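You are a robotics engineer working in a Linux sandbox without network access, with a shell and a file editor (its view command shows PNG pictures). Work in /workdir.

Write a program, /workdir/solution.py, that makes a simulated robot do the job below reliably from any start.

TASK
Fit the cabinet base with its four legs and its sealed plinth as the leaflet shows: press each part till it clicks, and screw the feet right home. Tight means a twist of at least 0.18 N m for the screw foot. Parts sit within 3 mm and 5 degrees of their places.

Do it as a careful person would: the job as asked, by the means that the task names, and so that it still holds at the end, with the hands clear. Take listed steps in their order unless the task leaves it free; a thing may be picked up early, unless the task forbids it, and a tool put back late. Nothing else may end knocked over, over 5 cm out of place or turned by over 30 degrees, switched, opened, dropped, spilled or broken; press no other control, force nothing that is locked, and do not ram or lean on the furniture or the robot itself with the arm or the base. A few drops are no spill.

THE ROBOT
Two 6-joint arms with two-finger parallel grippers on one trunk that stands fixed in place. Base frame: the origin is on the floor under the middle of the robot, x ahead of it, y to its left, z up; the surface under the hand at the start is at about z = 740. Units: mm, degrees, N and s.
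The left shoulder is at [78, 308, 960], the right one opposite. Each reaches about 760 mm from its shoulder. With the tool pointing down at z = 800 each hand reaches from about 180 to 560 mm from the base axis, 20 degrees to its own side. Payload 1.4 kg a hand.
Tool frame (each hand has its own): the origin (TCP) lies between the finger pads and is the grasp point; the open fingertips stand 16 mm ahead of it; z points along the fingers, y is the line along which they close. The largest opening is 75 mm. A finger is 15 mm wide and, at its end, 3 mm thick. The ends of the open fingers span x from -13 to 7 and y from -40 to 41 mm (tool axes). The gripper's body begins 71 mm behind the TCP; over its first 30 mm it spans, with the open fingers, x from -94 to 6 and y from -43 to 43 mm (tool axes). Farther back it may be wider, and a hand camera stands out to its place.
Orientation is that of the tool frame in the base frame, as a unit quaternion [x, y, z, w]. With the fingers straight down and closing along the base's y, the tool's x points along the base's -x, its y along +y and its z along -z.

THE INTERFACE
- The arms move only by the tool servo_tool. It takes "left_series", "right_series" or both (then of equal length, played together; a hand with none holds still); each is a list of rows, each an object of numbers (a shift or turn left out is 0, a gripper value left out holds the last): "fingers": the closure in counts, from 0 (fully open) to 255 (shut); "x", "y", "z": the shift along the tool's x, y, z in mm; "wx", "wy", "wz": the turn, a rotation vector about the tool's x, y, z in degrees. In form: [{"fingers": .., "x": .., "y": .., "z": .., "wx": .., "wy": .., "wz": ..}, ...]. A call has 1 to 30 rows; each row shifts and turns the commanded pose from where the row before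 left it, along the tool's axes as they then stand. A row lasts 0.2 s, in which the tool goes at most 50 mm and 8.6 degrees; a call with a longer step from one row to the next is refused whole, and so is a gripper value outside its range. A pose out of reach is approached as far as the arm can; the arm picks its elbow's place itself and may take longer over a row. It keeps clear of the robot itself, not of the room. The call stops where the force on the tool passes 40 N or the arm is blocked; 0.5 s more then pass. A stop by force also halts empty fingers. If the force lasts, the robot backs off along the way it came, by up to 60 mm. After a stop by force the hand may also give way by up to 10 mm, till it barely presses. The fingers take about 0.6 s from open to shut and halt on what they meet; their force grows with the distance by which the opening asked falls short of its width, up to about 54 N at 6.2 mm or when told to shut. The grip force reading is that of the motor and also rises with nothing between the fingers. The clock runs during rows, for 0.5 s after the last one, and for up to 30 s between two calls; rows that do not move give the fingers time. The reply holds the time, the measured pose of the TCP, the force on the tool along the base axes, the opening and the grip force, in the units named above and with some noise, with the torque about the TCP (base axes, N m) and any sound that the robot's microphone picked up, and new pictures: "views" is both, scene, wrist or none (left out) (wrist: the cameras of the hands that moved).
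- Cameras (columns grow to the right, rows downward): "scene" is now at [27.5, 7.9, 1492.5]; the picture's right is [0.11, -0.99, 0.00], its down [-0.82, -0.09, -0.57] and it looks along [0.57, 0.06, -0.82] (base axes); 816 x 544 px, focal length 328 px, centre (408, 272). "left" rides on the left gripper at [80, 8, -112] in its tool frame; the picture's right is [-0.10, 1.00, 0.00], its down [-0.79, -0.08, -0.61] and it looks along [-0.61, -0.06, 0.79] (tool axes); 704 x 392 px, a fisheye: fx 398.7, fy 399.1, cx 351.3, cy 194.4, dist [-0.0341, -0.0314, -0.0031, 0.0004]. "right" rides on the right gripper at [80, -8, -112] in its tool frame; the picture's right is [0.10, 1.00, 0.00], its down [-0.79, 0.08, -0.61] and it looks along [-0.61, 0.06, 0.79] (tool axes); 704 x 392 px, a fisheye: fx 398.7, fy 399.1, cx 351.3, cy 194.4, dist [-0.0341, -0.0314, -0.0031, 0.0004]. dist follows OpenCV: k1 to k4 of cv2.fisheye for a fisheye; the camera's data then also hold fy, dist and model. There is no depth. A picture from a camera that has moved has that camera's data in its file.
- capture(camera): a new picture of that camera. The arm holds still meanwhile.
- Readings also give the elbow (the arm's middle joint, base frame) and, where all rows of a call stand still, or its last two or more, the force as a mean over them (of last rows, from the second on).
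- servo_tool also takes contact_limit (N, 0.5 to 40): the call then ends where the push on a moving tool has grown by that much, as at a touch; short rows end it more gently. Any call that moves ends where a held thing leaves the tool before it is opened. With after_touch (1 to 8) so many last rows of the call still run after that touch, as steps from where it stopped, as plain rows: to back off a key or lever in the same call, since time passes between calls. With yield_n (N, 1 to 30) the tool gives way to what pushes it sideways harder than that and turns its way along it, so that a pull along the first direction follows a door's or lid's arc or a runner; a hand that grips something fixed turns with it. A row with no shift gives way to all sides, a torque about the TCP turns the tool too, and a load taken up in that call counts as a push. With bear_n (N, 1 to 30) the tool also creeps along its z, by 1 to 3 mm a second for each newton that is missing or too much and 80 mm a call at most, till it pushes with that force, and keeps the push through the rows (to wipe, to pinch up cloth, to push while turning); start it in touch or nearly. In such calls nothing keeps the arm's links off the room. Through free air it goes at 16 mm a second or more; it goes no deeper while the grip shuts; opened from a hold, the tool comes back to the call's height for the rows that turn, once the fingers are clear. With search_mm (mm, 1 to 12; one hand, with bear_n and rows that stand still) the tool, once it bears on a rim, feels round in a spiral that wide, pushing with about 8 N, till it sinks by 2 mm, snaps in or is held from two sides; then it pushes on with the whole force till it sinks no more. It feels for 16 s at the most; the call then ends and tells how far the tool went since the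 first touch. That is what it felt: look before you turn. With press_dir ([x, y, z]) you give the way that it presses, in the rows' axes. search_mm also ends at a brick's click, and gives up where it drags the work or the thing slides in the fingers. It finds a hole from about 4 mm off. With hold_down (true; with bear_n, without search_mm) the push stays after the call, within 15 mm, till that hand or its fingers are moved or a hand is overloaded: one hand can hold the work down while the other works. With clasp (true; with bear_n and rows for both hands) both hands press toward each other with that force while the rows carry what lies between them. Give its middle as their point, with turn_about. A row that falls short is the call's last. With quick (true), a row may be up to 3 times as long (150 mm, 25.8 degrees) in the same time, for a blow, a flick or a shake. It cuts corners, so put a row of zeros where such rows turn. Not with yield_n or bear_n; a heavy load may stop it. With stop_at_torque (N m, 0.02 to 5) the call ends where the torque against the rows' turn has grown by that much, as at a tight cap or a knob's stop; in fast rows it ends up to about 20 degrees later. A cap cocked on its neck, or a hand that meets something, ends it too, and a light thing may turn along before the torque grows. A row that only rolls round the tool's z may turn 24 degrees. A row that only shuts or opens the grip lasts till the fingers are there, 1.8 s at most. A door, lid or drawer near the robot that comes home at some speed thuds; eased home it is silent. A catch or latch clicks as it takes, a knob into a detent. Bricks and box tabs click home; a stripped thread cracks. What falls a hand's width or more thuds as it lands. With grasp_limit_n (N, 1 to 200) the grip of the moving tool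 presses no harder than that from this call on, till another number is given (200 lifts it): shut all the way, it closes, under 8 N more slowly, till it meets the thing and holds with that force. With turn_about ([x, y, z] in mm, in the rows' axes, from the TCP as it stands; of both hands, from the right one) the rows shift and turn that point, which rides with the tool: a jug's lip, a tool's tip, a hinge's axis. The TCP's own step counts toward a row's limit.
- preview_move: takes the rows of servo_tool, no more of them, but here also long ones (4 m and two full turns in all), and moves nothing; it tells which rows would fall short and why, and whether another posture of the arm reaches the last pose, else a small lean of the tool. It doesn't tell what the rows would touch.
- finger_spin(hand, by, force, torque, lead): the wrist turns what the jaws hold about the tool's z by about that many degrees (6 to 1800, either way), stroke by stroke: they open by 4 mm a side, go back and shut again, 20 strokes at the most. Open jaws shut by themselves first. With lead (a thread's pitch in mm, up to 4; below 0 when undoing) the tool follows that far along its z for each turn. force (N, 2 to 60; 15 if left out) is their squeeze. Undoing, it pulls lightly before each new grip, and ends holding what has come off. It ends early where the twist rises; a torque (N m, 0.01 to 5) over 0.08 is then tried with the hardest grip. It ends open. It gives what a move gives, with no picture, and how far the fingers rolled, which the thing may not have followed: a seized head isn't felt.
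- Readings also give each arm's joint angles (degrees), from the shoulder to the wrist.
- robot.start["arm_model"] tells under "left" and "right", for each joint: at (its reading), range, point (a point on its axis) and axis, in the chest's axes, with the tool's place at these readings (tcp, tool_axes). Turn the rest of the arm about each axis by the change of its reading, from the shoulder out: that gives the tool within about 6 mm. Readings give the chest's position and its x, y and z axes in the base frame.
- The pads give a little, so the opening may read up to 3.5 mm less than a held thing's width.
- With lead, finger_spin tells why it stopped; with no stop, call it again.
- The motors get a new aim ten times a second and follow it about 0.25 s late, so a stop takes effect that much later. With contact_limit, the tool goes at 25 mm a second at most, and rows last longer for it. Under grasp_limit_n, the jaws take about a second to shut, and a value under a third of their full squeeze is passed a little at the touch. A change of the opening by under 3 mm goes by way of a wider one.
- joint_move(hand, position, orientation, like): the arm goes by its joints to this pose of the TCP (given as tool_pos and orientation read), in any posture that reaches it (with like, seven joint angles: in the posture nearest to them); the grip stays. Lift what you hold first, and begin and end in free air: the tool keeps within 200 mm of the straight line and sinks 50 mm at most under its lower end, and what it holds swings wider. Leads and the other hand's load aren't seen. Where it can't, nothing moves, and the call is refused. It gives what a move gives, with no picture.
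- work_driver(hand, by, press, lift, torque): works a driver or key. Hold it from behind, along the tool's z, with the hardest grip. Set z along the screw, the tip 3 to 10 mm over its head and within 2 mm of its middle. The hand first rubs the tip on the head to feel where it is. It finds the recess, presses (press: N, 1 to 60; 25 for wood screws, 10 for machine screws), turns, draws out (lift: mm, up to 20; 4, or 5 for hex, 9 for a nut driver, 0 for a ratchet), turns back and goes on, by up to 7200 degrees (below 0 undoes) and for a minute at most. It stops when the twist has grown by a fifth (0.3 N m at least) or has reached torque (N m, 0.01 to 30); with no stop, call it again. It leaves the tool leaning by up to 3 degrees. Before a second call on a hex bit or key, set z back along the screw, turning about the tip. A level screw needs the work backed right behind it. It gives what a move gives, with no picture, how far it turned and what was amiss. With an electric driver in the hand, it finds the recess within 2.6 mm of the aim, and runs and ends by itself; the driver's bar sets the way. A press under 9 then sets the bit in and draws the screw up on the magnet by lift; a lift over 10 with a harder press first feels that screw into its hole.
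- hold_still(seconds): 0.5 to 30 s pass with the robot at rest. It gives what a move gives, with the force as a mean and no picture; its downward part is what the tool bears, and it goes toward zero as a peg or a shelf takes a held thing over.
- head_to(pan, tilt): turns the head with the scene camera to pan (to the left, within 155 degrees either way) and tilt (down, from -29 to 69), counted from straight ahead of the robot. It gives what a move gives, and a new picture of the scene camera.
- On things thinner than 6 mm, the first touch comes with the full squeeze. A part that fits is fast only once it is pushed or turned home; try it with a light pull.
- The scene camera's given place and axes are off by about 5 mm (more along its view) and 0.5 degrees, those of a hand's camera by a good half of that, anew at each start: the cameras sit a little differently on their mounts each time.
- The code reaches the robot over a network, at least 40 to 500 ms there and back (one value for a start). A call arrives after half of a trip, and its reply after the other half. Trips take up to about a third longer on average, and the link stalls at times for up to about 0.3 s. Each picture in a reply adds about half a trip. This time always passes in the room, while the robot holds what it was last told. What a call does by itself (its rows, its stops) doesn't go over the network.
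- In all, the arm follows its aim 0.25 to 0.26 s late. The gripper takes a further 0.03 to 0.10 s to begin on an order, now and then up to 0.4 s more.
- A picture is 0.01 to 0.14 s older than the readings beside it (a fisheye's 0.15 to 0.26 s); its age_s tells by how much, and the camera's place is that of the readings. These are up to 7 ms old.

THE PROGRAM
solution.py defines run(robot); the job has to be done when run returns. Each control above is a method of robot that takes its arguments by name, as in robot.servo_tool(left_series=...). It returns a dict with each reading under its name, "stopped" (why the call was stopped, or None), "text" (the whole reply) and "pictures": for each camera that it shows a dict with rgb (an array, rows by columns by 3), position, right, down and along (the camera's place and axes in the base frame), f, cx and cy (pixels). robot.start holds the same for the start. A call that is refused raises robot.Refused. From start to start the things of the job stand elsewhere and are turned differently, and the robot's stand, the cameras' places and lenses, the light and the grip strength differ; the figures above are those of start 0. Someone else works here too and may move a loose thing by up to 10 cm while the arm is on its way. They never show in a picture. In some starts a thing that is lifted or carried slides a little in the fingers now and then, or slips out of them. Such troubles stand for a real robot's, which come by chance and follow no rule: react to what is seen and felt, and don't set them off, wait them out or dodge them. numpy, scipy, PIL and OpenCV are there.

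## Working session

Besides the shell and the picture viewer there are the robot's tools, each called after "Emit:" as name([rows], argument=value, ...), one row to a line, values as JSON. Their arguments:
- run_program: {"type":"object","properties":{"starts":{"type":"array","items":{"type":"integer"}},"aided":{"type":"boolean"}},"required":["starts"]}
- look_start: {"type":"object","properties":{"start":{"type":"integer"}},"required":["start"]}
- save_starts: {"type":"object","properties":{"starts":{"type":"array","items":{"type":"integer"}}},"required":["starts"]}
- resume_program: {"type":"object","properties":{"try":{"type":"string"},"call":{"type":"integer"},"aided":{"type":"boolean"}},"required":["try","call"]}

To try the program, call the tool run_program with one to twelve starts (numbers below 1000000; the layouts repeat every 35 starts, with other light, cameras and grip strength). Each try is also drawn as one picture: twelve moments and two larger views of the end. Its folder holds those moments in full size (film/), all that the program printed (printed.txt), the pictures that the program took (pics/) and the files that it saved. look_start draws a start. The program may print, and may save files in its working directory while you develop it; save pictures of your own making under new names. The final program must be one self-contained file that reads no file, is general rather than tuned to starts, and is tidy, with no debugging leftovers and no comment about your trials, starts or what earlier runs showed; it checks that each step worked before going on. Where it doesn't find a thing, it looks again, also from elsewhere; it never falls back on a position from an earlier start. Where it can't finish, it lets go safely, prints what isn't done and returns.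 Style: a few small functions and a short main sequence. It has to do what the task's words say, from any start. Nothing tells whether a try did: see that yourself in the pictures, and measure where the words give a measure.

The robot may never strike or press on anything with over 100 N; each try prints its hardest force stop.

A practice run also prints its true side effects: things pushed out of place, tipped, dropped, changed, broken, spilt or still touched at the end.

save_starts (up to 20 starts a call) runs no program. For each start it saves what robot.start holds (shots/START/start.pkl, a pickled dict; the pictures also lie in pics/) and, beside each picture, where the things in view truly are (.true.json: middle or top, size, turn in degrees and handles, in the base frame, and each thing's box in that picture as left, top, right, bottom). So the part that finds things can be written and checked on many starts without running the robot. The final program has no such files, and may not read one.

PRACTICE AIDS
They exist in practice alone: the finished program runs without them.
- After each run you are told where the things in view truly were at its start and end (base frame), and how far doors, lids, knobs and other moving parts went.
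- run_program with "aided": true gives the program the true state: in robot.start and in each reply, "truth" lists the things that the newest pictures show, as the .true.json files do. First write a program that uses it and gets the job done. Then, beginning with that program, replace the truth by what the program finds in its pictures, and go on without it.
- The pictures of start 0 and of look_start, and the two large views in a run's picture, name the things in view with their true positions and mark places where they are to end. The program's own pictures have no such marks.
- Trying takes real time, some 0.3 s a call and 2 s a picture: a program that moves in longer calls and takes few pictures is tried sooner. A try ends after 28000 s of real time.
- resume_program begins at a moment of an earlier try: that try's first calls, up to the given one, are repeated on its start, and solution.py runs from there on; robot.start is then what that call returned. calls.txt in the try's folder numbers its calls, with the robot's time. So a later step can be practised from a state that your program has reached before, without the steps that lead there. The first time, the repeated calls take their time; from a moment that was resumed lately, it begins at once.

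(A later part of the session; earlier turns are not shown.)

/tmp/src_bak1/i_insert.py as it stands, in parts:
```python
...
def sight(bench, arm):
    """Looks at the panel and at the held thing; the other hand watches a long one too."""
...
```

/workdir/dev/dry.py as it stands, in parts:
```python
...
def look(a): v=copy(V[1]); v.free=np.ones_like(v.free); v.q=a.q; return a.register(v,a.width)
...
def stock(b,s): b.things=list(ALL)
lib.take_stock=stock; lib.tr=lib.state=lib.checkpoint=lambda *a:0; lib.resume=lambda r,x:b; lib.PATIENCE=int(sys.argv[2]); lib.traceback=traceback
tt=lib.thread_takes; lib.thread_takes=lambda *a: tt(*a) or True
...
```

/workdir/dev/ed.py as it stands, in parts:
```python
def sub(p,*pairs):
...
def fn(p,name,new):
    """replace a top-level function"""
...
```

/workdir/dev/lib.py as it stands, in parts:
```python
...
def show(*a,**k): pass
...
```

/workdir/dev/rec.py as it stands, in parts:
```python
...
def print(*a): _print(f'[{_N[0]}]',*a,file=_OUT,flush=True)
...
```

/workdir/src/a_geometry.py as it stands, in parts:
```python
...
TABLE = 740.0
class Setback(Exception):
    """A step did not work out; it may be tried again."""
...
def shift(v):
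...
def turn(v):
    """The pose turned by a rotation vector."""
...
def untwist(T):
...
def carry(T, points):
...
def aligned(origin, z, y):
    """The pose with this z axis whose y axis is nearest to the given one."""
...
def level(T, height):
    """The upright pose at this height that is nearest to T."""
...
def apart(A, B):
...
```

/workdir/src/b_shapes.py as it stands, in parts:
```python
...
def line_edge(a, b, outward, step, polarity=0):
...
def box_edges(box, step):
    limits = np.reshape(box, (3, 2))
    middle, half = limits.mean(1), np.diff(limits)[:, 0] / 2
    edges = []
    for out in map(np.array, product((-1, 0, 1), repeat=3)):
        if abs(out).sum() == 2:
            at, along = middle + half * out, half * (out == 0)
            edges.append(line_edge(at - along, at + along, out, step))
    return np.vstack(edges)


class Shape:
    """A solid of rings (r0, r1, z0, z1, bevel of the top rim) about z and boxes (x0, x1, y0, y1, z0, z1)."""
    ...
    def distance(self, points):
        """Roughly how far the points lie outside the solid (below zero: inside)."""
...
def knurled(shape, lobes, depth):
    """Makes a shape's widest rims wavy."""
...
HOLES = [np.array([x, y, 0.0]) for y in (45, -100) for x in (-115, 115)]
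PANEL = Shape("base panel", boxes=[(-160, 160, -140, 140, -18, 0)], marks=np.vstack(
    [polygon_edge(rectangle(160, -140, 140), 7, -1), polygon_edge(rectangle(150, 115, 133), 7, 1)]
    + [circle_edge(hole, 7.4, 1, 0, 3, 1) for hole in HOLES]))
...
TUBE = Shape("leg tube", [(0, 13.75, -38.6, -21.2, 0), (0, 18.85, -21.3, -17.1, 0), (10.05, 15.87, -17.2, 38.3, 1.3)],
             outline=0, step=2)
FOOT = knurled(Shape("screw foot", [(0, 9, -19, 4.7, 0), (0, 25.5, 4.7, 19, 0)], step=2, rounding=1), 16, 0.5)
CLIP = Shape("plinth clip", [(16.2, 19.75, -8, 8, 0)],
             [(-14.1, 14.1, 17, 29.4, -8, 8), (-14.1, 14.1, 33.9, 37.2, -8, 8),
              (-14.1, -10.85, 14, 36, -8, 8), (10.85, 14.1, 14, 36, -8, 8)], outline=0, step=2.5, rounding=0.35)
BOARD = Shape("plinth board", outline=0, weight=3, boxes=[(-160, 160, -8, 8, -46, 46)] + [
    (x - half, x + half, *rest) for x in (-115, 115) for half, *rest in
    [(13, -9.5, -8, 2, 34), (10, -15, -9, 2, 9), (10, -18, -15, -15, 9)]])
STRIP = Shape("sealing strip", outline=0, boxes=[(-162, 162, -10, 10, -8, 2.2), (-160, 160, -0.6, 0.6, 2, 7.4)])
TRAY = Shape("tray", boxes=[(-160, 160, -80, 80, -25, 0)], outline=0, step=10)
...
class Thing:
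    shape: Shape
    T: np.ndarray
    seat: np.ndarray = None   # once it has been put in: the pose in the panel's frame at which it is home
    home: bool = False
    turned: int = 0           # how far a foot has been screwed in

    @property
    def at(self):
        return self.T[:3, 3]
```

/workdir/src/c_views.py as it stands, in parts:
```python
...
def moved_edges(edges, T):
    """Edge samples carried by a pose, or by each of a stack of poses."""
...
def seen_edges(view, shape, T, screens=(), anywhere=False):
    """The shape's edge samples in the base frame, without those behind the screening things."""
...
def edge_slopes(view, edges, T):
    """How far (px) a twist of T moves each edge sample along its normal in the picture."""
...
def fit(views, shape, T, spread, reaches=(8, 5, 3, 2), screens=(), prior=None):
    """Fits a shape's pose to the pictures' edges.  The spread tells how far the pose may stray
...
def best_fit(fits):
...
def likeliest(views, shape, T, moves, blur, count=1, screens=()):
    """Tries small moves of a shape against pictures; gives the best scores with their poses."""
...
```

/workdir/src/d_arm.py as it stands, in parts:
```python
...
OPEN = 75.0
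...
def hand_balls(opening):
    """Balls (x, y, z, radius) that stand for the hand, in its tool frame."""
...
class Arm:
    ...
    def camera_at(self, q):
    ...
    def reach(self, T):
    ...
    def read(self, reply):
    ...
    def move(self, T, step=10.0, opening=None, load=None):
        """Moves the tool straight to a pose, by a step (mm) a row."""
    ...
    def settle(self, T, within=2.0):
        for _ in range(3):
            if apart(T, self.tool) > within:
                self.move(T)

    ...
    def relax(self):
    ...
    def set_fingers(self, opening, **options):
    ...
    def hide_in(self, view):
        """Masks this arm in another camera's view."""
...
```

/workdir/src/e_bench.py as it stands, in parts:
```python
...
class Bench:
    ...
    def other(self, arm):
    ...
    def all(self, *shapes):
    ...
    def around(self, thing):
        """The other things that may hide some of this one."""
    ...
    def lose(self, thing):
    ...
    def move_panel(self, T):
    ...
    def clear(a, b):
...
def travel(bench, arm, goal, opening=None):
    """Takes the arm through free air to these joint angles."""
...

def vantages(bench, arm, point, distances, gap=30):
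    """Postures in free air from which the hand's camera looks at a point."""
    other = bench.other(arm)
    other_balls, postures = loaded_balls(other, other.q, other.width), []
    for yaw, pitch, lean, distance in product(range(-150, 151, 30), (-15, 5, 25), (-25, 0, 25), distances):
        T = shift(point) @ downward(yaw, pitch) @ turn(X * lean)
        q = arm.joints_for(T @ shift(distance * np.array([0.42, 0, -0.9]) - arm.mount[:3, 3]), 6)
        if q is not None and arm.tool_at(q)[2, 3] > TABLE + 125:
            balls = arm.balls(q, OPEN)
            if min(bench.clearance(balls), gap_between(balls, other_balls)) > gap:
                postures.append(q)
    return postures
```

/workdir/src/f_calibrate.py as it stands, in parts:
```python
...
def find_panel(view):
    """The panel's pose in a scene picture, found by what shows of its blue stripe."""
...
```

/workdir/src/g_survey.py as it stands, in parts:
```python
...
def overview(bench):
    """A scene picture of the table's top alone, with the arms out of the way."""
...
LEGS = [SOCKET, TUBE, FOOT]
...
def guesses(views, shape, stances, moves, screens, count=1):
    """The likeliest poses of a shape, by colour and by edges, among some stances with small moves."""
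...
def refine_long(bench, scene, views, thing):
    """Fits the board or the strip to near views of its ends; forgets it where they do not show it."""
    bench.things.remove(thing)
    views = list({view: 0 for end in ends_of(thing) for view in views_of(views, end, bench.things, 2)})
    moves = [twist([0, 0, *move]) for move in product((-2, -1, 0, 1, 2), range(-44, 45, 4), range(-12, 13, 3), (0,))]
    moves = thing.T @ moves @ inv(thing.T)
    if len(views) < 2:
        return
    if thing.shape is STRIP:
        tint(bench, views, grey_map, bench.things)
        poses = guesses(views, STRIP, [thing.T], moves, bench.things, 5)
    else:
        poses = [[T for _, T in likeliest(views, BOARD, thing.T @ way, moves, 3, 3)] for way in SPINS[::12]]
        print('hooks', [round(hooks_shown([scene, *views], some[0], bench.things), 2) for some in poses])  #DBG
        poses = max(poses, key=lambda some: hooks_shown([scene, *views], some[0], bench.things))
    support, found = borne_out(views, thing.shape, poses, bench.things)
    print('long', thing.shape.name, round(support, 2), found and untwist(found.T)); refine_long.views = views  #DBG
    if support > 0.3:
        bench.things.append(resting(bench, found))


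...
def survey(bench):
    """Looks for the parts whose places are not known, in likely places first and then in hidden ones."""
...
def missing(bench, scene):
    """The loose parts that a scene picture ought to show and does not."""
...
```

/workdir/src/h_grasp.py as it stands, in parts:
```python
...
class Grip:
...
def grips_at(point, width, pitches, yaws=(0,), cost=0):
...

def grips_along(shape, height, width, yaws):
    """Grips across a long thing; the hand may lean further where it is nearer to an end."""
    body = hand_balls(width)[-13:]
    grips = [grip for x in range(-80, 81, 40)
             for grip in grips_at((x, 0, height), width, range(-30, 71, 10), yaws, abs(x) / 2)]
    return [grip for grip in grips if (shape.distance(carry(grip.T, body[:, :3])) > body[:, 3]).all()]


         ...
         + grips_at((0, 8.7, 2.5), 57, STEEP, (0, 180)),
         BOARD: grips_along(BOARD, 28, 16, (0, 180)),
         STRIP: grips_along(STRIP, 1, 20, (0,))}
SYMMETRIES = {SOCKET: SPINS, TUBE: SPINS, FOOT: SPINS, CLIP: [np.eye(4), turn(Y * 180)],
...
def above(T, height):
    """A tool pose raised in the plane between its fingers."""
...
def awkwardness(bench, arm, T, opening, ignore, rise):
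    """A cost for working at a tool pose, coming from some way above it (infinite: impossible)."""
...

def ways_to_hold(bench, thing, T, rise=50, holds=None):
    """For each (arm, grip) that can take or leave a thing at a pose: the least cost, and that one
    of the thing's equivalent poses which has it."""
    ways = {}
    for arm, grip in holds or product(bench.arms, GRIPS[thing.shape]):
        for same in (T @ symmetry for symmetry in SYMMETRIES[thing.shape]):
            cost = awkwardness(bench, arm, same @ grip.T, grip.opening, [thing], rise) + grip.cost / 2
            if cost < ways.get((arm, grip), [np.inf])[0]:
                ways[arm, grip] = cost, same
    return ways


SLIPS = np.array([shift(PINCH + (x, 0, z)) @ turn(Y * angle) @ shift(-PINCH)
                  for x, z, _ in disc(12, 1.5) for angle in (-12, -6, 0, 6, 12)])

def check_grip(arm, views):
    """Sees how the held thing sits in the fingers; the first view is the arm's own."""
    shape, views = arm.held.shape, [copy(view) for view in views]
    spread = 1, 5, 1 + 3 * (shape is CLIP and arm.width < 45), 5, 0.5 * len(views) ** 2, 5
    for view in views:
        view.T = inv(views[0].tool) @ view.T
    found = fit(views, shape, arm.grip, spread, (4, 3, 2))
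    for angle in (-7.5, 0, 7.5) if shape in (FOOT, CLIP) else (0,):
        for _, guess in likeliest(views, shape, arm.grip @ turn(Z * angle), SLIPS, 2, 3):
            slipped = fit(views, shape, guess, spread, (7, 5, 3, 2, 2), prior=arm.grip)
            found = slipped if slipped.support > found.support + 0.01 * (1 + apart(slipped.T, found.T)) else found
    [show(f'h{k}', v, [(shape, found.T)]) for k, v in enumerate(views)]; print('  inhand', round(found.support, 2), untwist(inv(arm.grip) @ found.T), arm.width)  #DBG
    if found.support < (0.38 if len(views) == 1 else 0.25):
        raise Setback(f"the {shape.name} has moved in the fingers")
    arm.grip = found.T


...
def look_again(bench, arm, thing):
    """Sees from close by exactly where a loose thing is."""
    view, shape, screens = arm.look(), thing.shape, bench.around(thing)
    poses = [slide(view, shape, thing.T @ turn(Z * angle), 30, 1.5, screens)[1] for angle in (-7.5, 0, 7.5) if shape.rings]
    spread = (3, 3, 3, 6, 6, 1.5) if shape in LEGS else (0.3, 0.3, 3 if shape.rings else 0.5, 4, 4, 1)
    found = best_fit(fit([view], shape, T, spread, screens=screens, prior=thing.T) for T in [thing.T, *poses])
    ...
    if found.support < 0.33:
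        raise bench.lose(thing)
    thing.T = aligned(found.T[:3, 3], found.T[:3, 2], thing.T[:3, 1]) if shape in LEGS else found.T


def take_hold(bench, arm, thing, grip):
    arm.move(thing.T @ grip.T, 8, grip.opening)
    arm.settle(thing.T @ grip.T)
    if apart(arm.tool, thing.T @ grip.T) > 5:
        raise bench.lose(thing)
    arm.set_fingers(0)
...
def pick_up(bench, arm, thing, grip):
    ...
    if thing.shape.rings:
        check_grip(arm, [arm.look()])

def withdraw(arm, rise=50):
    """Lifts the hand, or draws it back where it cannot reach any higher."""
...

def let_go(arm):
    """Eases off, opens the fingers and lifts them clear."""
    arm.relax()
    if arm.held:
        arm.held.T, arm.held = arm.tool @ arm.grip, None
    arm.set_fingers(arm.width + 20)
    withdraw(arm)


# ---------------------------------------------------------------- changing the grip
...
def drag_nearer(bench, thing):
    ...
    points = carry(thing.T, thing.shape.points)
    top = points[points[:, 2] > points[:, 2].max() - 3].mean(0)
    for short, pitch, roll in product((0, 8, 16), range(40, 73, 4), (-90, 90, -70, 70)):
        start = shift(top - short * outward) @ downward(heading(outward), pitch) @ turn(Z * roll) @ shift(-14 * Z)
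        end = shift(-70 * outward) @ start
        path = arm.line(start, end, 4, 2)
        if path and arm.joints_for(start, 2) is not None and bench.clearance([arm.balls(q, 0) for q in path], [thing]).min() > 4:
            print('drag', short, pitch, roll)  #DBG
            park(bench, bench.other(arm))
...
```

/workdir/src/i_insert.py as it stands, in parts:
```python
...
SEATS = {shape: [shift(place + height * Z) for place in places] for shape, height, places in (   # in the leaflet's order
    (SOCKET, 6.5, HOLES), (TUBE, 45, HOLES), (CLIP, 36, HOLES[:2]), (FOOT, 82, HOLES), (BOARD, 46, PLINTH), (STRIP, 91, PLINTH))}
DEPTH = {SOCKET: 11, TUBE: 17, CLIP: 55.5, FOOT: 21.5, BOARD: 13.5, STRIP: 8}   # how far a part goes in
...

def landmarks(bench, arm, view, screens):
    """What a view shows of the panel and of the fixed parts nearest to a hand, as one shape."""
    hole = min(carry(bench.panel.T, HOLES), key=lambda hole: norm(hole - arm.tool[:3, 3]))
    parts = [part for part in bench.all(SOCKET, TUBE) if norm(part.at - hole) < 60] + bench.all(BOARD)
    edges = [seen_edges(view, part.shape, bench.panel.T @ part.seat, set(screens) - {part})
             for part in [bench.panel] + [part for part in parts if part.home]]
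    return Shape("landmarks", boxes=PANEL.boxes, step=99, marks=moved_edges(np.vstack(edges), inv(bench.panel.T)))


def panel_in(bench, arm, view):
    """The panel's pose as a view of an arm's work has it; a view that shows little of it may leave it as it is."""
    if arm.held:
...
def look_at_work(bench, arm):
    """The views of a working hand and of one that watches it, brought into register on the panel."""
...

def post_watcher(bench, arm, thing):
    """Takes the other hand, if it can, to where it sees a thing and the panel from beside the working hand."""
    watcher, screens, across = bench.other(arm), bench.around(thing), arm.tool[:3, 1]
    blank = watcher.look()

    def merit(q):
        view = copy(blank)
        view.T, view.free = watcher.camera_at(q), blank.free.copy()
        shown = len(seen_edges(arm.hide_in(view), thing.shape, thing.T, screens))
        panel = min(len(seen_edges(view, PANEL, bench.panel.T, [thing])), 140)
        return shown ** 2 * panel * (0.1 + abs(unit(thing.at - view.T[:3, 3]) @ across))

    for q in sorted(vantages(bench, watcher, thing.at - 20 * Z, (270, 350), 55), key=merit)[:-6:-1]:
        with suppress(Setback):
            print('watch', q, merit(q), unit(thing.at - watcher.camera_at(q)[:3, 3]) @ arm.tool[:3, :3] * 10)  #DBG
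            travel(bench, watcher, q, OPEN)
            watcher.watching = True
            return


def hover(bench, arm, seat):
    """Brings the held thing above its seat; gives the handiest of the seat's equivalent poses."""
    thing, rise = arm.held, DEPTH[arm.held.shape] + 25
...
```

```bash
cd /workdir/dev; cp -r ../src /tmp/src_027; cat > /tmp/e1.py <<'E'
from ed import *
sub('b',
("""FOOT = knurled(Shape("screw foot", [(0, 9, -19, 4.7, 0), (0, 25.5, 4.7, 19, 0)], step=2, rounding=1), 16, 0.5)""",
"""FOOT = knurled(Shape("screw foot", [(0, 5, -19, -17.4, 0), (0, 9.2, -17.4, 4.4, 0), (0, 25.3, 4.4, 19, 0)],
                     step=2, rounding=1), 16, 0.4)"""),
("edges.append(line_edge(at - along, at + along, out, step))","edges.append(line_edge(at - along, at + along, out, max(step, norm(along) / 18)))"),
('BOARD = Shape("plinth board", outline=0, weight=3,','BOARD = Shape("plinth board", outline=0, step=2.5, weight=3,'),
('STRIP = Shape("sealing strip", outline=0, boxes','STRIP = Shape("sealing strip", outline=0, step=1.5, boxes'),
("    turned: int = 0           # how far","    clicks: int = 0           # more than 0 once it has been heard to snap in\n    turned: int = 0           # how far"))
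fn('h','grips_along','''def grips_along(shape, height, width, yaws):
    """Grips across a long thing with the fingertips at a height; the hand may lean further near an end."""
    body = hand_balls(width)[-13:]
    grips = [grip for x, pitch in product(range(-80, 81, 40), range(-30, 71, 10))
             for grip in grips_at((x, 0, height + min(7 + abs(pitch) / 10, 10)), width, [pitch], yaws, abs(x) / 2)]
    return [grip for grip in grips if (shape.distance(carry(grip.T, body[:, :3])) > body[:, 3]).all()]
''')
sub('h',("grips_along(BOARD, 28, 16","grips_along(BOARD, 20, 16"),("grips_along(STRIP, 1, 20","grips_along(STRIP, -5, 20"),
("""def ways_to_hold(bench, thing, T, rise=50, holds=None):
    \"\"\"For each (arm, grip) that can take or leave a thing at a pose: the least cost, and that one
    of the thing's equivalent poses which has it.\"\"\"""",
"""def ways_to_hold(bench, thing, T, rise=50, holds=None, swing=0):
    \"\"\"For each (arm, grip) that can take or leave a thing at a pose, and swing it by an angle there:
    the least cost, and that one of the thing's equivalent poses which has it.\"\"\""""),
("""            if cost < ways.get((arm, grip), [np.inf])[0]:
""","""            if swing and cost < np.inf:
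                cost = max(cost, awkwardness(bench, arm, same @ turn(-Z * swing) @ grip.T, grip.opening, [thing], 30))
            if cost < ways.get((arm, grip), [np.inf])[0]:
"""),
("for angle in (-7.5, 0, 7.5) if shape.rings]","\n             for angle in ((-7.5, 0, 7.5) if shape.rings else (0,))]"),
("screens)[1] \n","screens)[1]\n"),
("""    arm.move(thing.T @ grip.T, 8, grip.opening)
    arm.settle(thing.T @ grip.T)
    if apart(arm.tool, thing.T @ grip.T) > 5:
""","""    goal, arm.clicks = thing.T @ grip.T, thing.clicks
    arm.move(above(goal, 9), 8, grip.opening)
    arm.move(goal, 2)
    arm.settle(goal)
    if apart(arm.tool, goal) > 5:
"""))
fn('h','check_grip','''def check_grip(bench, arm, views):
    """Sees how the held thing sits in the fingers; the first view is the arm's own."""
    shape, to_tool, views = arm.held.shape, inv(views[0].tool), [copy(view) for view in views]
    screens = [Thing(part.shape, to_tool @ part.T) for part in bench.all(TUBE, CLIP, FOOT) if not shape.rings]
    spread = 1, 5, 1 + 3 * (shape is CLIP and arm.width < 45), 5, 0.5 * len(views) ** 2, 5
    for view in views:
        view.T = to_tool @ view.T
    found = fit(views, shape, arm.grip, np.repeat((0.6, 0.3), 3) if shape is FOOT else spread, (4, 3, 2), screens)
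    for angle in (-7.5, 0, 7.5) if shape in (FOOT, CLIP) else (0,):
        for _, guess in likeliest(views, shape, arm.grip @ turn(Z * angle), SLIPS, 2, 3, screens):
            slipped = fit(views, shape, guess, spread, (7, 5, 3, 2, 2), screens, arm.grip)
            doubt = 0.01 + apart(slipped.T, found.T) * (0.01 if shape.rings else 0.003)
            found = slipped if slipped.support > found.support + doubt else found
    [show(f'h{k}', v, [(shape, found.T)]) for k, v in enumerate(views)]; print('  inhand', round(found.support, 2), untwist(inv(arm.grip) @ found.T), arm.width)  #DBG
    if found.support < (0.38 if len(views) == 1 else 0.25):
        raise Setback(f"the {shape.name} has moved in the fingers")
    arm.grip = found.T
''')
sub('h',("check_grip(arm, [arm.look()])","check_grip(bench, arm, [arm.look()])"))
fn('h','let_go','''def let_go(arm):
    """Eases off, opens the fingers and lifts them clear."""
    arm.relax()
    tool = arm.tool
    arm.set_fingers(arm.width + 20)
    if arm.held:
        arm.held.T, arm.held.clicks, arm.held = tool @ arm.grip, arm.clicks, None
    withdraw(arm)
''')
sub('h',("""    top = points[points[:, 2] > points[:, 2].max() - 3].mean(0)
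    for short, pitch, roll in product((0, 8, 16), range(40, 73, 4), (-90, 90, -70, 70)):
        start = shift(top - short * outward) @""","""    top = points[points[:, 2] > points[:, 2].max() - 3]
    spot = 0.3 * top.mean(0) + 0.7 * top[np.argmin(top @ outward)]
    for pitch, roll in product(range(40, 73, 4), (-90, 90, -70, 70)):
        start = shift(spot) @"""),("print('drag', short, pitch, roll)","print('drag', pitch, roll)"))
sub('d',("""            if apart(T, self.tool) > within:
                self.move(T)""","""            if apart(T, self.tool) > within and norm(self.force) < 8:
                self.move(T)"""))
fn('g','take_stock','''def panel_moved(bench, scene):
    """The panel's pose in a scene picture, if that is not where it is thought to be."""
    poses = [level(T, TABLE + 18) for T in (bench.panel.T, find_panel(scene)) if T is not None]
    seen = best_fit(fit([scene], PANEL, T, (0.3, 0.3, 2, 3, 3, 1), (3, 2), bench.all(BOARD, *LEGS)) for T in poses)
    moved = seen.support > 0.55 and abs(carry(seen.T, HOLES) - carry(bench.panel.T, HOLES)).max() > 5
    if moved: print('panel moved', seen.support, untwist(inv(bench.panel.T) @ seen.T))  #DBG
    return [seen.T] if moved else []


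def take_stock(bench, shape):
    """Checks that the panel and the loose parts are where they were, and finds those that are not.
    What seems amiss while the arms are in the way is looked at again without them."""
    scene = bench.scene()
    if panel_moved(bench, scene) or missing(bench, scene):
        scene = overview(bench)
        for T in panel_moved(bench, scene):
            bench.move_panel(T)
        for thing in missing(bench, scene):
            print('gone', thing.shape.name, thing.at)  #DBG
            bench.lose(thing)
    if not bench.searched or all(thing.home for thing in bench.all(shape)):
        survey(bench)
        bench.searched = True
''')
sub('g',("""        poses = guesses(views, STRIP, [thing.T], moves, bench.things, 5)""",
"""        sight = scene.T[:3, 3] - thing.at
        on_tray = shift(25 * sight / sight[2]) @ thing.T
        poses = guesses(views, STRIP, [thing.T, on_tray], moves, bench.things, 5)"""))

fn('i','landmarks','''def landmarks(bench, arm, view, screens):
    """What a view shows of the panel and of the leg nearest to a hand, or of all legs once they are
    finished, as one shape."""
    hole = min(carry(bench.panel.T, HOLES), key=lambda hole: norm(hole - arm.tool[:3, 3]))
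    parts = [part for part in bench.all(*LEGS) if part.home]
    if len(parts) < sum(len(SEATS[shape]) for shape in LEGS):
        parts = [part for part in parts if norm(part.at - hole) < 60]
    edges = [seen_edges(view, part.shape, bench.panel.T @ part.seat, set(screens) - {part})[::step]
             for part, step in [(bench.panel, 1), *product(parts, [1 + len(parts) // 4])]]
    return Shape("landmarks", boxes=PANEL.boxes, step=99, marks=moved_edges(np.vstack(edges), inv(bench.panel.T)))
''')
fn('i','post_watcher','''def post_watcher(bench, arm, thing):
    """Takes the other hand, if it can, to where it best sees what the working hand sees worst:
    how far along that hand's line of sight a thing is from the panel."""
    watcher, screens = bench.other(arm), bench.around(thing)
    blank, frame = watcher.look(), aligned(thing.at, Z, arm.tool[:3, 1])

    def merit(q):
        view = copy(blank)
        view.T, view.free = watcher.camera_at(q), cv2.erode(blank.free, np.ones((25, 25)))
        sets = seen_edges(arm.hide_in(view), thing.shape, thing.T, screens), seen_edges(view, PANEL, bench.panel.T, [thing])
        shown, panel = ((edge_slopes(view, edges, frame)[:, 3] ** 2).sum() for edges in sets)
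        return min(shown, 200) * min(panel, 50) * min(len(sets[1]), 100)

    points = [thing.at - 20 * Z] if thing.shape.rings else carry(thing.T, np.outer((-130, 0, 130), X))
    postures = [q for point in points for q in vantages(bench, watcher, point, (230, 300, 380), 35, range(-40, 41, 20))]
    for q in sorted(postures, key=merit)[:-9:-1]:
        with suppress(Setback):
            print('watch', len(postures), q, round(merit(q)), carry(inv(thing.T), watcher.camera_at(q)[:3, 3]))  #DBG
            travel(bench, watcher, q, OPEN)
            watcher.watching = True
            return
''')
sub('e',("def vantages(bench, arm, point, distances, gap=30):","def vantages(bench, arm, point, distances, gap=30, leans=(-25, 0, 25)):"),
("(-15, 5, 25), (-25, 0, 25), distances)","(-15, 5, 25), leans, distances)"))
fn('i','hover','''def ways_into(bench, thing, seat, holds=None):
    """The ways to hold a thing in a seat with the hand's camera looking down on it."""
    ways = ways_to_hold(bench, thing, bench.panel.T @ seat, DEPTH[thing.shape] + 25, holds, FIRST_TURN * (thing.shape is FOOT))
    return {hold: way for hold, way in ways.items() if (way[1] @ hold[1].T)[2, 0] > -0.8}


def hover(bench, arm, seat):
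    """Brings the held thing above its seat; gives the handiest of the seat's equivalent poses."""
    thing, hold = arm.held, (arm, Grip(inv(arm.grip), arm.width, 0))
    ways = ways_into(bench, thing, seat, [hold])
    if not ways:
        raise Setback(f"the {thing.shape.name} sits badly in the fingers")
    place, stand_off = ways[hold][1], 15 * Y * (thing.shape is BOARD)
    travel(bench, arm, arm.reach(shift((DEPTH[thing.shape] + 25) * Z) @ place @ shift(stand_off) @ inv(arm.grip)))
    seat, thing.T = inv(bench.panel.T) @ place, arm.tool @ arm.grip
    if not thing.shape.rings and not bench.other(arm).watching:
        post_watcher(bench, arm, thing)
    check_grip(bench, arm, look_at_work(bench, arm))
    return seat
''')
E
python3 - <<'E'
import sys; sys.path.insert(0,'.'); exec(open('/tmp/e1.py').read())
E
grep -n "def downward" -A8 ../src/a_geometry.py; grep -n "def aligned" -A8 ../src/a_geometry.py; grep -n "def apart" -A4 ../src/a_geometry.py; grep -h "plan leg\|plan plinth clip\|plan screw" ../runs/02[67]*/log.txt | sed -E 's/.*plan (\w+ \w+).*pitch ([0-9]+) \[ *(-?)[0-9.]+ .*/\1 \3\2/' | sort | uniq -c | tr '\n' ';' | sed 's/  */ /g'
```

```text
72:def downward(yaw, pitch=0):
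73-    """A tool that points down, its camera facing along yaw, pitched that way by some degrees."""
74-    return turn(Z * yaw) @ turn(Y * (180 - pitch))
75-
76-
77-def heading(v):
78-    return np.degrees(np.arctan2(v[1], v[0]))
79-
80-
61:def aligned(origin, z, y):
62-    """The pose with this z axis whose y axis is nearest to the given one."""
63-    x = unit(np.cross(y, z))
64-    return pose(np.c_[x, np.cross(unit(z), x), unit(z)], origin)
65-
66-
67-def level(T, height):
68-    """The upright pose at this height that is nearest to T."""
69-    return aligned([*T[:2, 3], height], Z, T[:3, 1])
85:def apart(A, B):
86-    return norm(A[:3, 3] - B[:3, 3])
87-
88-
89-def wrapped(angle):
 51 leg socket -0; 4 leg socket -10; 7 leg socket -20; 14 leg socket -30; 10 leg socket -40; 2 leg socket -50; 4 leg socket 10; 5 leg socket 20; 2 leg socket 30; 50 leg tube -0; 18 leg tube -15; 16 leg tube -30; 6 leg tube -45; 3 leg tube -60; 1 leg tube 15; 1 leg tube 30; 1 leg tube 60; 10 plinth clip -0; 7 plinth clip -15; 3 plinth clip -30; 3 plinth clip -45; 11 plinth clip 0; 15 plinth clip 15; 3 plinth clip 30; 28 screw foot -0; 8 screw foot -20; 17 screw foot -30; 24 screw foot -40; 3 screw foot -50; 1 screw foot -60; 1 screw foot -70; 1 screw foot 10; 1 screw foot 20; 1 screw foot 40; 1 screw foot 60;
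```

```bash
cd /workdir && wc -l src/*.py && cat src/a_geometry.py src/b_shapes.py
```

```text
   92 src/a_geometry.py
  147 src/b_shapes.py
  202 src/c_views.py
  235 src/d_arm.py
  159 src/e_bench.py
  119 src/f_calibrate.py
  367 src/g_survey.py
  265 src/h_grasp.py
  165 src/i_insert.py
  101 src/j_screw.py
  177 src/k_main.py
 2029 total
"""Fits a cabinet base with four legs, two plinth clips, the plinth board and its sealing strip.

Every thing is found by matching a simple solid model of it to the edges in a picture.  The base
panel doubles as the target on which the arms and cameras are calibrated.  Parts are pressed home
by loading the arm's soft joints.  Units are mm, degrees and N; a pose is a 4 x 4 matrix.
"""
from contextlib import suppress
from copy import copy
from dataclasses import dataclass
from functools import cache, lru_cache
from itertools import permutations, product

import cv2
import numpy as np
from numpy.linalg import inv, norm, solve
from scipy.spatial import KDTree
from scipy.spatial.transform import Rotation

X, Y, Z = np.eye(3)
TABLE = 740.0


class Setback(Exception):
    """A step did not work out; it may be tried again."""


# ---------------------------------------------------------------- geometry

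def unit(v):
    return v / (norm(v, axis=-1, keepdims=True) + 1e-12)


def pose(axes, origin):
    T = np.eye(4)
    T[:3, :3], T[:3, 3] = axes, origin
    return T


def shift(v):
    return pose(np.eye(3), v)


def turn(v):
    """The pose turned by a rotation vector."""
    return pose(cv2.Rodrigues(np.radians(np.asarray(v, float)))[0], 0)


def twist(v):
    """The pose for six numbers: a rotation vector, then a shift."""
    return shift(v[3:6]) @ turn(v[:3])


def untwist(T):
    return np.r_[Rotation.from_matrix(T[:3, :3]).as_rotvec(degrees=True), T[:3, 3]]


def carry(T, points):
    return np.asarray(points) @ T[:3, :3].T + T[:3, 3]


def aligned(origin, z, y):
    """The pose with this z axis whose y axis is nearest to the given one."""
    x = unit(np.cross(y, z))
    return pose(np.c_[x, np.cross(unit(z), x), unit(z)], origin)


def level(T, height):
    """The upright pose at this height that is nearest to T."""
    return aligned([*T[:2, 3], height], Z, T[:3, 1])


def downward(yaw, pitch=0):
    """A tool that points down, its camera facing along yaw, pitched that way by some degrees."""
    return turn(Z * yaw) @ turn(Y * (180 - pitch))


def heading(v):
    return np.degrees(np.arctan2(v[1], v[0]))


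def tilt(T):
    return np.degrees(np.arccos(np.clip(T[2, 2], -1, 1)))


def apart(A, B):
    return norm(A[:3, 3] - B[:3, 3])


def wrapped(angle):
    return (angle + 180) % 360 - 180


# ---------------------------------------------------------------- solid models
# An edge sample is a row of point, tangent, outward direction and polarity
# (+1: brighter outside, -1: darker outside, 0: either).

def line_edge(a, b, outward, step, polarity=0):
    a, b = np.array(a, float), np.array(b, float)
    n = max(1, round(norm(b - a) / step))
    points = a + np.outer((np.arange(n) + 0.5) / n, b - a)
    return np.c_[points, np.tile(np.r_[unit(b - a), unit(np.array(outward)), polarity], (n, 1))]


def circle_edge(centre, radius, outward, upward, step, polarity=0):
    angles = np.linspace(0, 2 * np.pi, max(12, round(2 * np.pi * radius / step)), endpoint=False)
    radial = np.c_[np.cos(angles), np.sin(angles), 0 * angles]
    return np.c_[centre + radius * radial, np.cross(Z, radial),
                 unit(outward * radial + upward * Z), 0 * angles + polarity]


def polygon_edge(corners, step, polarity):
    corners = np.array(corners, float)
    return np.vstack([line_edge(a, b, (a + b) / 2 - corners.mean(0), step, polarity)
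                      for a, b in zip(corners, np.roll(corners, 1, 0))])


def box_edges(box, step):
    limits = np.reshape(box, (3, 2))
    middle, half = limits.mean(1), np.diff(limits)[:, 0] / 2
    edges = []
    for out in map(np.array, product((-1, 0, 1), repeat=3)):
        if abs(out).sum() == 2:
            at, along = middle + half * out, half * (out == 0)
            edges.append(line_edge(at - along, at + along, out, max(step, norm(along) / 18)))
    return np.vstack(edges)


class Shape:
    """A solid of rings (r0, r1, z0, z1, bevel of the top rim) about z and boxes (x0, x1, y0, y1, z0, z1)."""

    def __init__(self, name, rings=(), boxes=(), outline=1, step=3.0, rounding=0.0, marks=None, weight=0.3):
        self.name, self.rings, self.boxes = name, rings, boxes
        self.outline, self.step, self.marks, self.weight = outline, step, marks, weight
        pieces = [(box_edges(box, step), rounding) for box in boxes]
        for r0, r1, *ends, bevel in rings:
            pieces += [(circle_edge(z * Z, r, out, up, step), rounding + bevel * (out + up == 2))
                       for r, out in ((r0, -1), (r1, 1)) if r for z, up in zip(ends, (-1, 1))]
        rims = self.true_edges(np.vstack([np.c_[edge, [radius] * len(edge)] for edge, radius in pieces]))
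        self.rims, self.points, self.rounding = rims[:, :10], rims[:, :3], rims[:, 10:]
        self.bottom, self.top = self.points[:, 2].min(), self.points[:, 2].max()
        self.radius = norm(self.points, axis=1).max()

    def true_edges(self, edges):
        """Drops the seams between pieces, and makes creases sharp and point into the open."""
        out, side = edges[:, 6:9], np.cross(edges[:, 3:6], edges[:, 6:9])
        ways = np.array([out, side, -side])
        free = self.distance(edges[:, :3] + 0.3 * ways) > 0
        edges[:, 6:9] = (ways * free[..., None]).sum(0)
        edges[:, 10] *= free.all(0)
        return edges[free.sum(0) % 2 == 1]

    def distance(self, points):
        """Roughly how far the points lie outside the solid (below zero: inside)."""
        x, y, z = np.moveaxis(points, -1, 0)
        r, most = np.hypot(x, y), np.maximum.reduce
        parts = [most([(r0 or -99) - r, r - r1, z0 - z, z - z1]) for r0, r1, z0, z1, _ in self.rings]
        parts += [most([x0 - x, x - x1, y0 - y, y - y1, z0 - z, z - z1])
                  for x0, x1, y0, y1, z0, z1 in self.boxes]
        return np.minimum.reduce(parts)

    def blocks(self, starts, directions, reach=75.0, step=2.0):
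        lengths = np.arange(1, reach, step, dtype=np.float32)[:, None, None]
        return self.distance(np.float32(starts) + lengths * np.float32(directions)).min(0) < 0

    def edges(self, eye):
        """The edge samples that can be seen from a point."""
        if self.marks is not None:
            return self.marks
        edges = [np.c_[self.rims, self.rounding]]
        for (_, r, z0, z1, bevel), side in product(self.rings, (-1, 1)):
            if norm(eye[:2]) > r + 1:
                angle = np.arctan2(eye[1], eye[0]) + side * np.arccos(r / norm(eye[:2]))
                out = np.array([np.cos(angle), np.sin(angle), 0])
                flank = line_edge(r * out + z0 * Z, r * out + (z1 - bevel) * Z, out, self.step)
                edges.append(np.c_[flank, np.zeros(len(flank))])
        edges = np.vstack(edges)
        edges = edges[~self.blocks(edges[:, :3] + 0.4 * edges[:, 6:9], unit(eye - edges[:, :3]))]
        out, radius, sight = edges[:, 6:9], edges[:, 10:], unit(eye - edges[:, :3])
        normal = unit(np.cross(edges[:, 3:6], sight))
        share = (normal * out).sum(1, keepdims=True)
        normal, contour = normal * np.sign(share), abs(share[:, 0]) > 0.7
        edges[:, 9] = self.outline * (contour & ~self.blocks(edges[:, :3] + normal, -sight))
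        edges[:, :3] += radius * (np.where(contour[:, None], normal, out) - 1.41 * out)
        apart_from_contours = (sight @ sight[contour].T).max(1, initial=0) < np.cos(0.011)
        return edges[contour | apart_from_contours & (radius[:, 0] < 1.1), :10]


def knurled(shape, lobes, depth):
    """Makes a shape's widest rims wavy."""
    radii = norm(shape.points[:, :2], axis=1)
    for edge in (shape.rims[k] for k in np.flatnonzero(radii > radii.max() - 0.1)):
        radial, phase = unit(edge[:3] * [1, 1, 0]), lobes * np.arctan2(edge[1], edge[0])
        edge[:3] += depth * np.cos(phase) * radial
        edge[3:6] -= depth * lobes / radii.max() * np.sin(phase) * radial
    return shape


def rectangle(x, y0, y1):
    return [(-x, y0, 0), (x, y0, 0), (x, y1, 0), (-x, y1, 0)]


# The panel's frame lies on its top face, with y towards the blue (plinth) edge.
HOLES = [np.array([x, y, 0.0]) for y in (45, -100) for x in (-115, 115)]
PANEL = Shape("base panel", boxes=[(-160, 160, -140, 140, -18, 0)], marks=np.vstack(
    [polygon_edge(rectangle(160, -140, 140), 7, -1), polygon_edge(rectangle(150, 115, 133), 7, 1)]
    + [circle_edge(hole, 7.4, 1, 0, 3, 1) for hole in HOLES]))
SOCKET = Shape("leg socket", [(0, 7, -17.5, -6.5, 0), (0, 27.75, -6.5, -4.1, 0), (14.1, 19.4, -4.2, 16.5, 1.7)], step=2)
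TUBE = Shape("leg tube", [(0, 13.75, -38.6, -21.2, 0), (0, 18.85, -21.3, -17.1, 0), (10.05, 15.87, -17.2, 38.3, 1.3)],
             outline=0, step=2)
FOOT = knurled(Shape("screw foot", [(0, 5, -19, -17.4, 0), (0, 9.2, -17.4, 4.4, 0), (0, 25.3, 4.4, 19, 0)],
                     step=2, rounding=1), 16, 0.4)
CLIP = Shape("plinth clip", [(16.2, 19.75, -8, 8, 0)],
             [(-14.1, 14.1, 17, 29.4, -8, 8), (-14.1, 14.1, 33.9, 37.2, -8, 8),
              (-14.1, -10.85, 14, 36, -8, 8), (10.85, 14.1, 14, 36, -8, 8)], outline=0, step=2.5, rounding=0.35)
BOARD = Shape("plinth board", outline=0, step=2.5, weight=3, boxes=[(-160, 160, -8, 8, -46, 46)] + [
    (x - half, x + half, *rest) for x in (-115, 115) for half, *rest in
    [(13, -9.5, -8, 2, 34), (10, -15, -9, 2, 9), (10, -18, -15, -15, 9)]])
STRIP = Shape("sealing strip", outline=0, step=1.5, boxes=[(-162, 162, -10, 10, -8, 2.2), (-160, 160, -0.6, 0.6, 2, 7.4)])
TRAY = Shape("tray", boxes=[(-160, 160, -80, 80, -25, 0)], outline=0, step=10)
LEAFLET = Shape("leaflet", boxes=[(-215, 215, -3, 40, 0, 320)], step=40)
STAND = Shape("robot's stand", boxes=[(-200, 170, -405, 405, 780, 865)], step=40)
BODY = Shape("robot's body", step=40, boxes=[(-70, 70, -70, 70, 865, 1500)] + [
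    (-20, 130, y - 70, y + 70, 865, 1040) for y in (-300, 300)])


@dataclass(eq=False)
class Thing:
    shape: Shape
    T: np.ndarray
    seat: np.ndarray = None   # once it has been put in: the pose in the panel's frame at which it is home
    home: bool = False
    clicks: int = 0           # more than 0 once it has been heard to snap in
    turned: int = 0           # how far a foot has been screwed in

    @property
    def at(self):
        return self.T[:3, 3]
```

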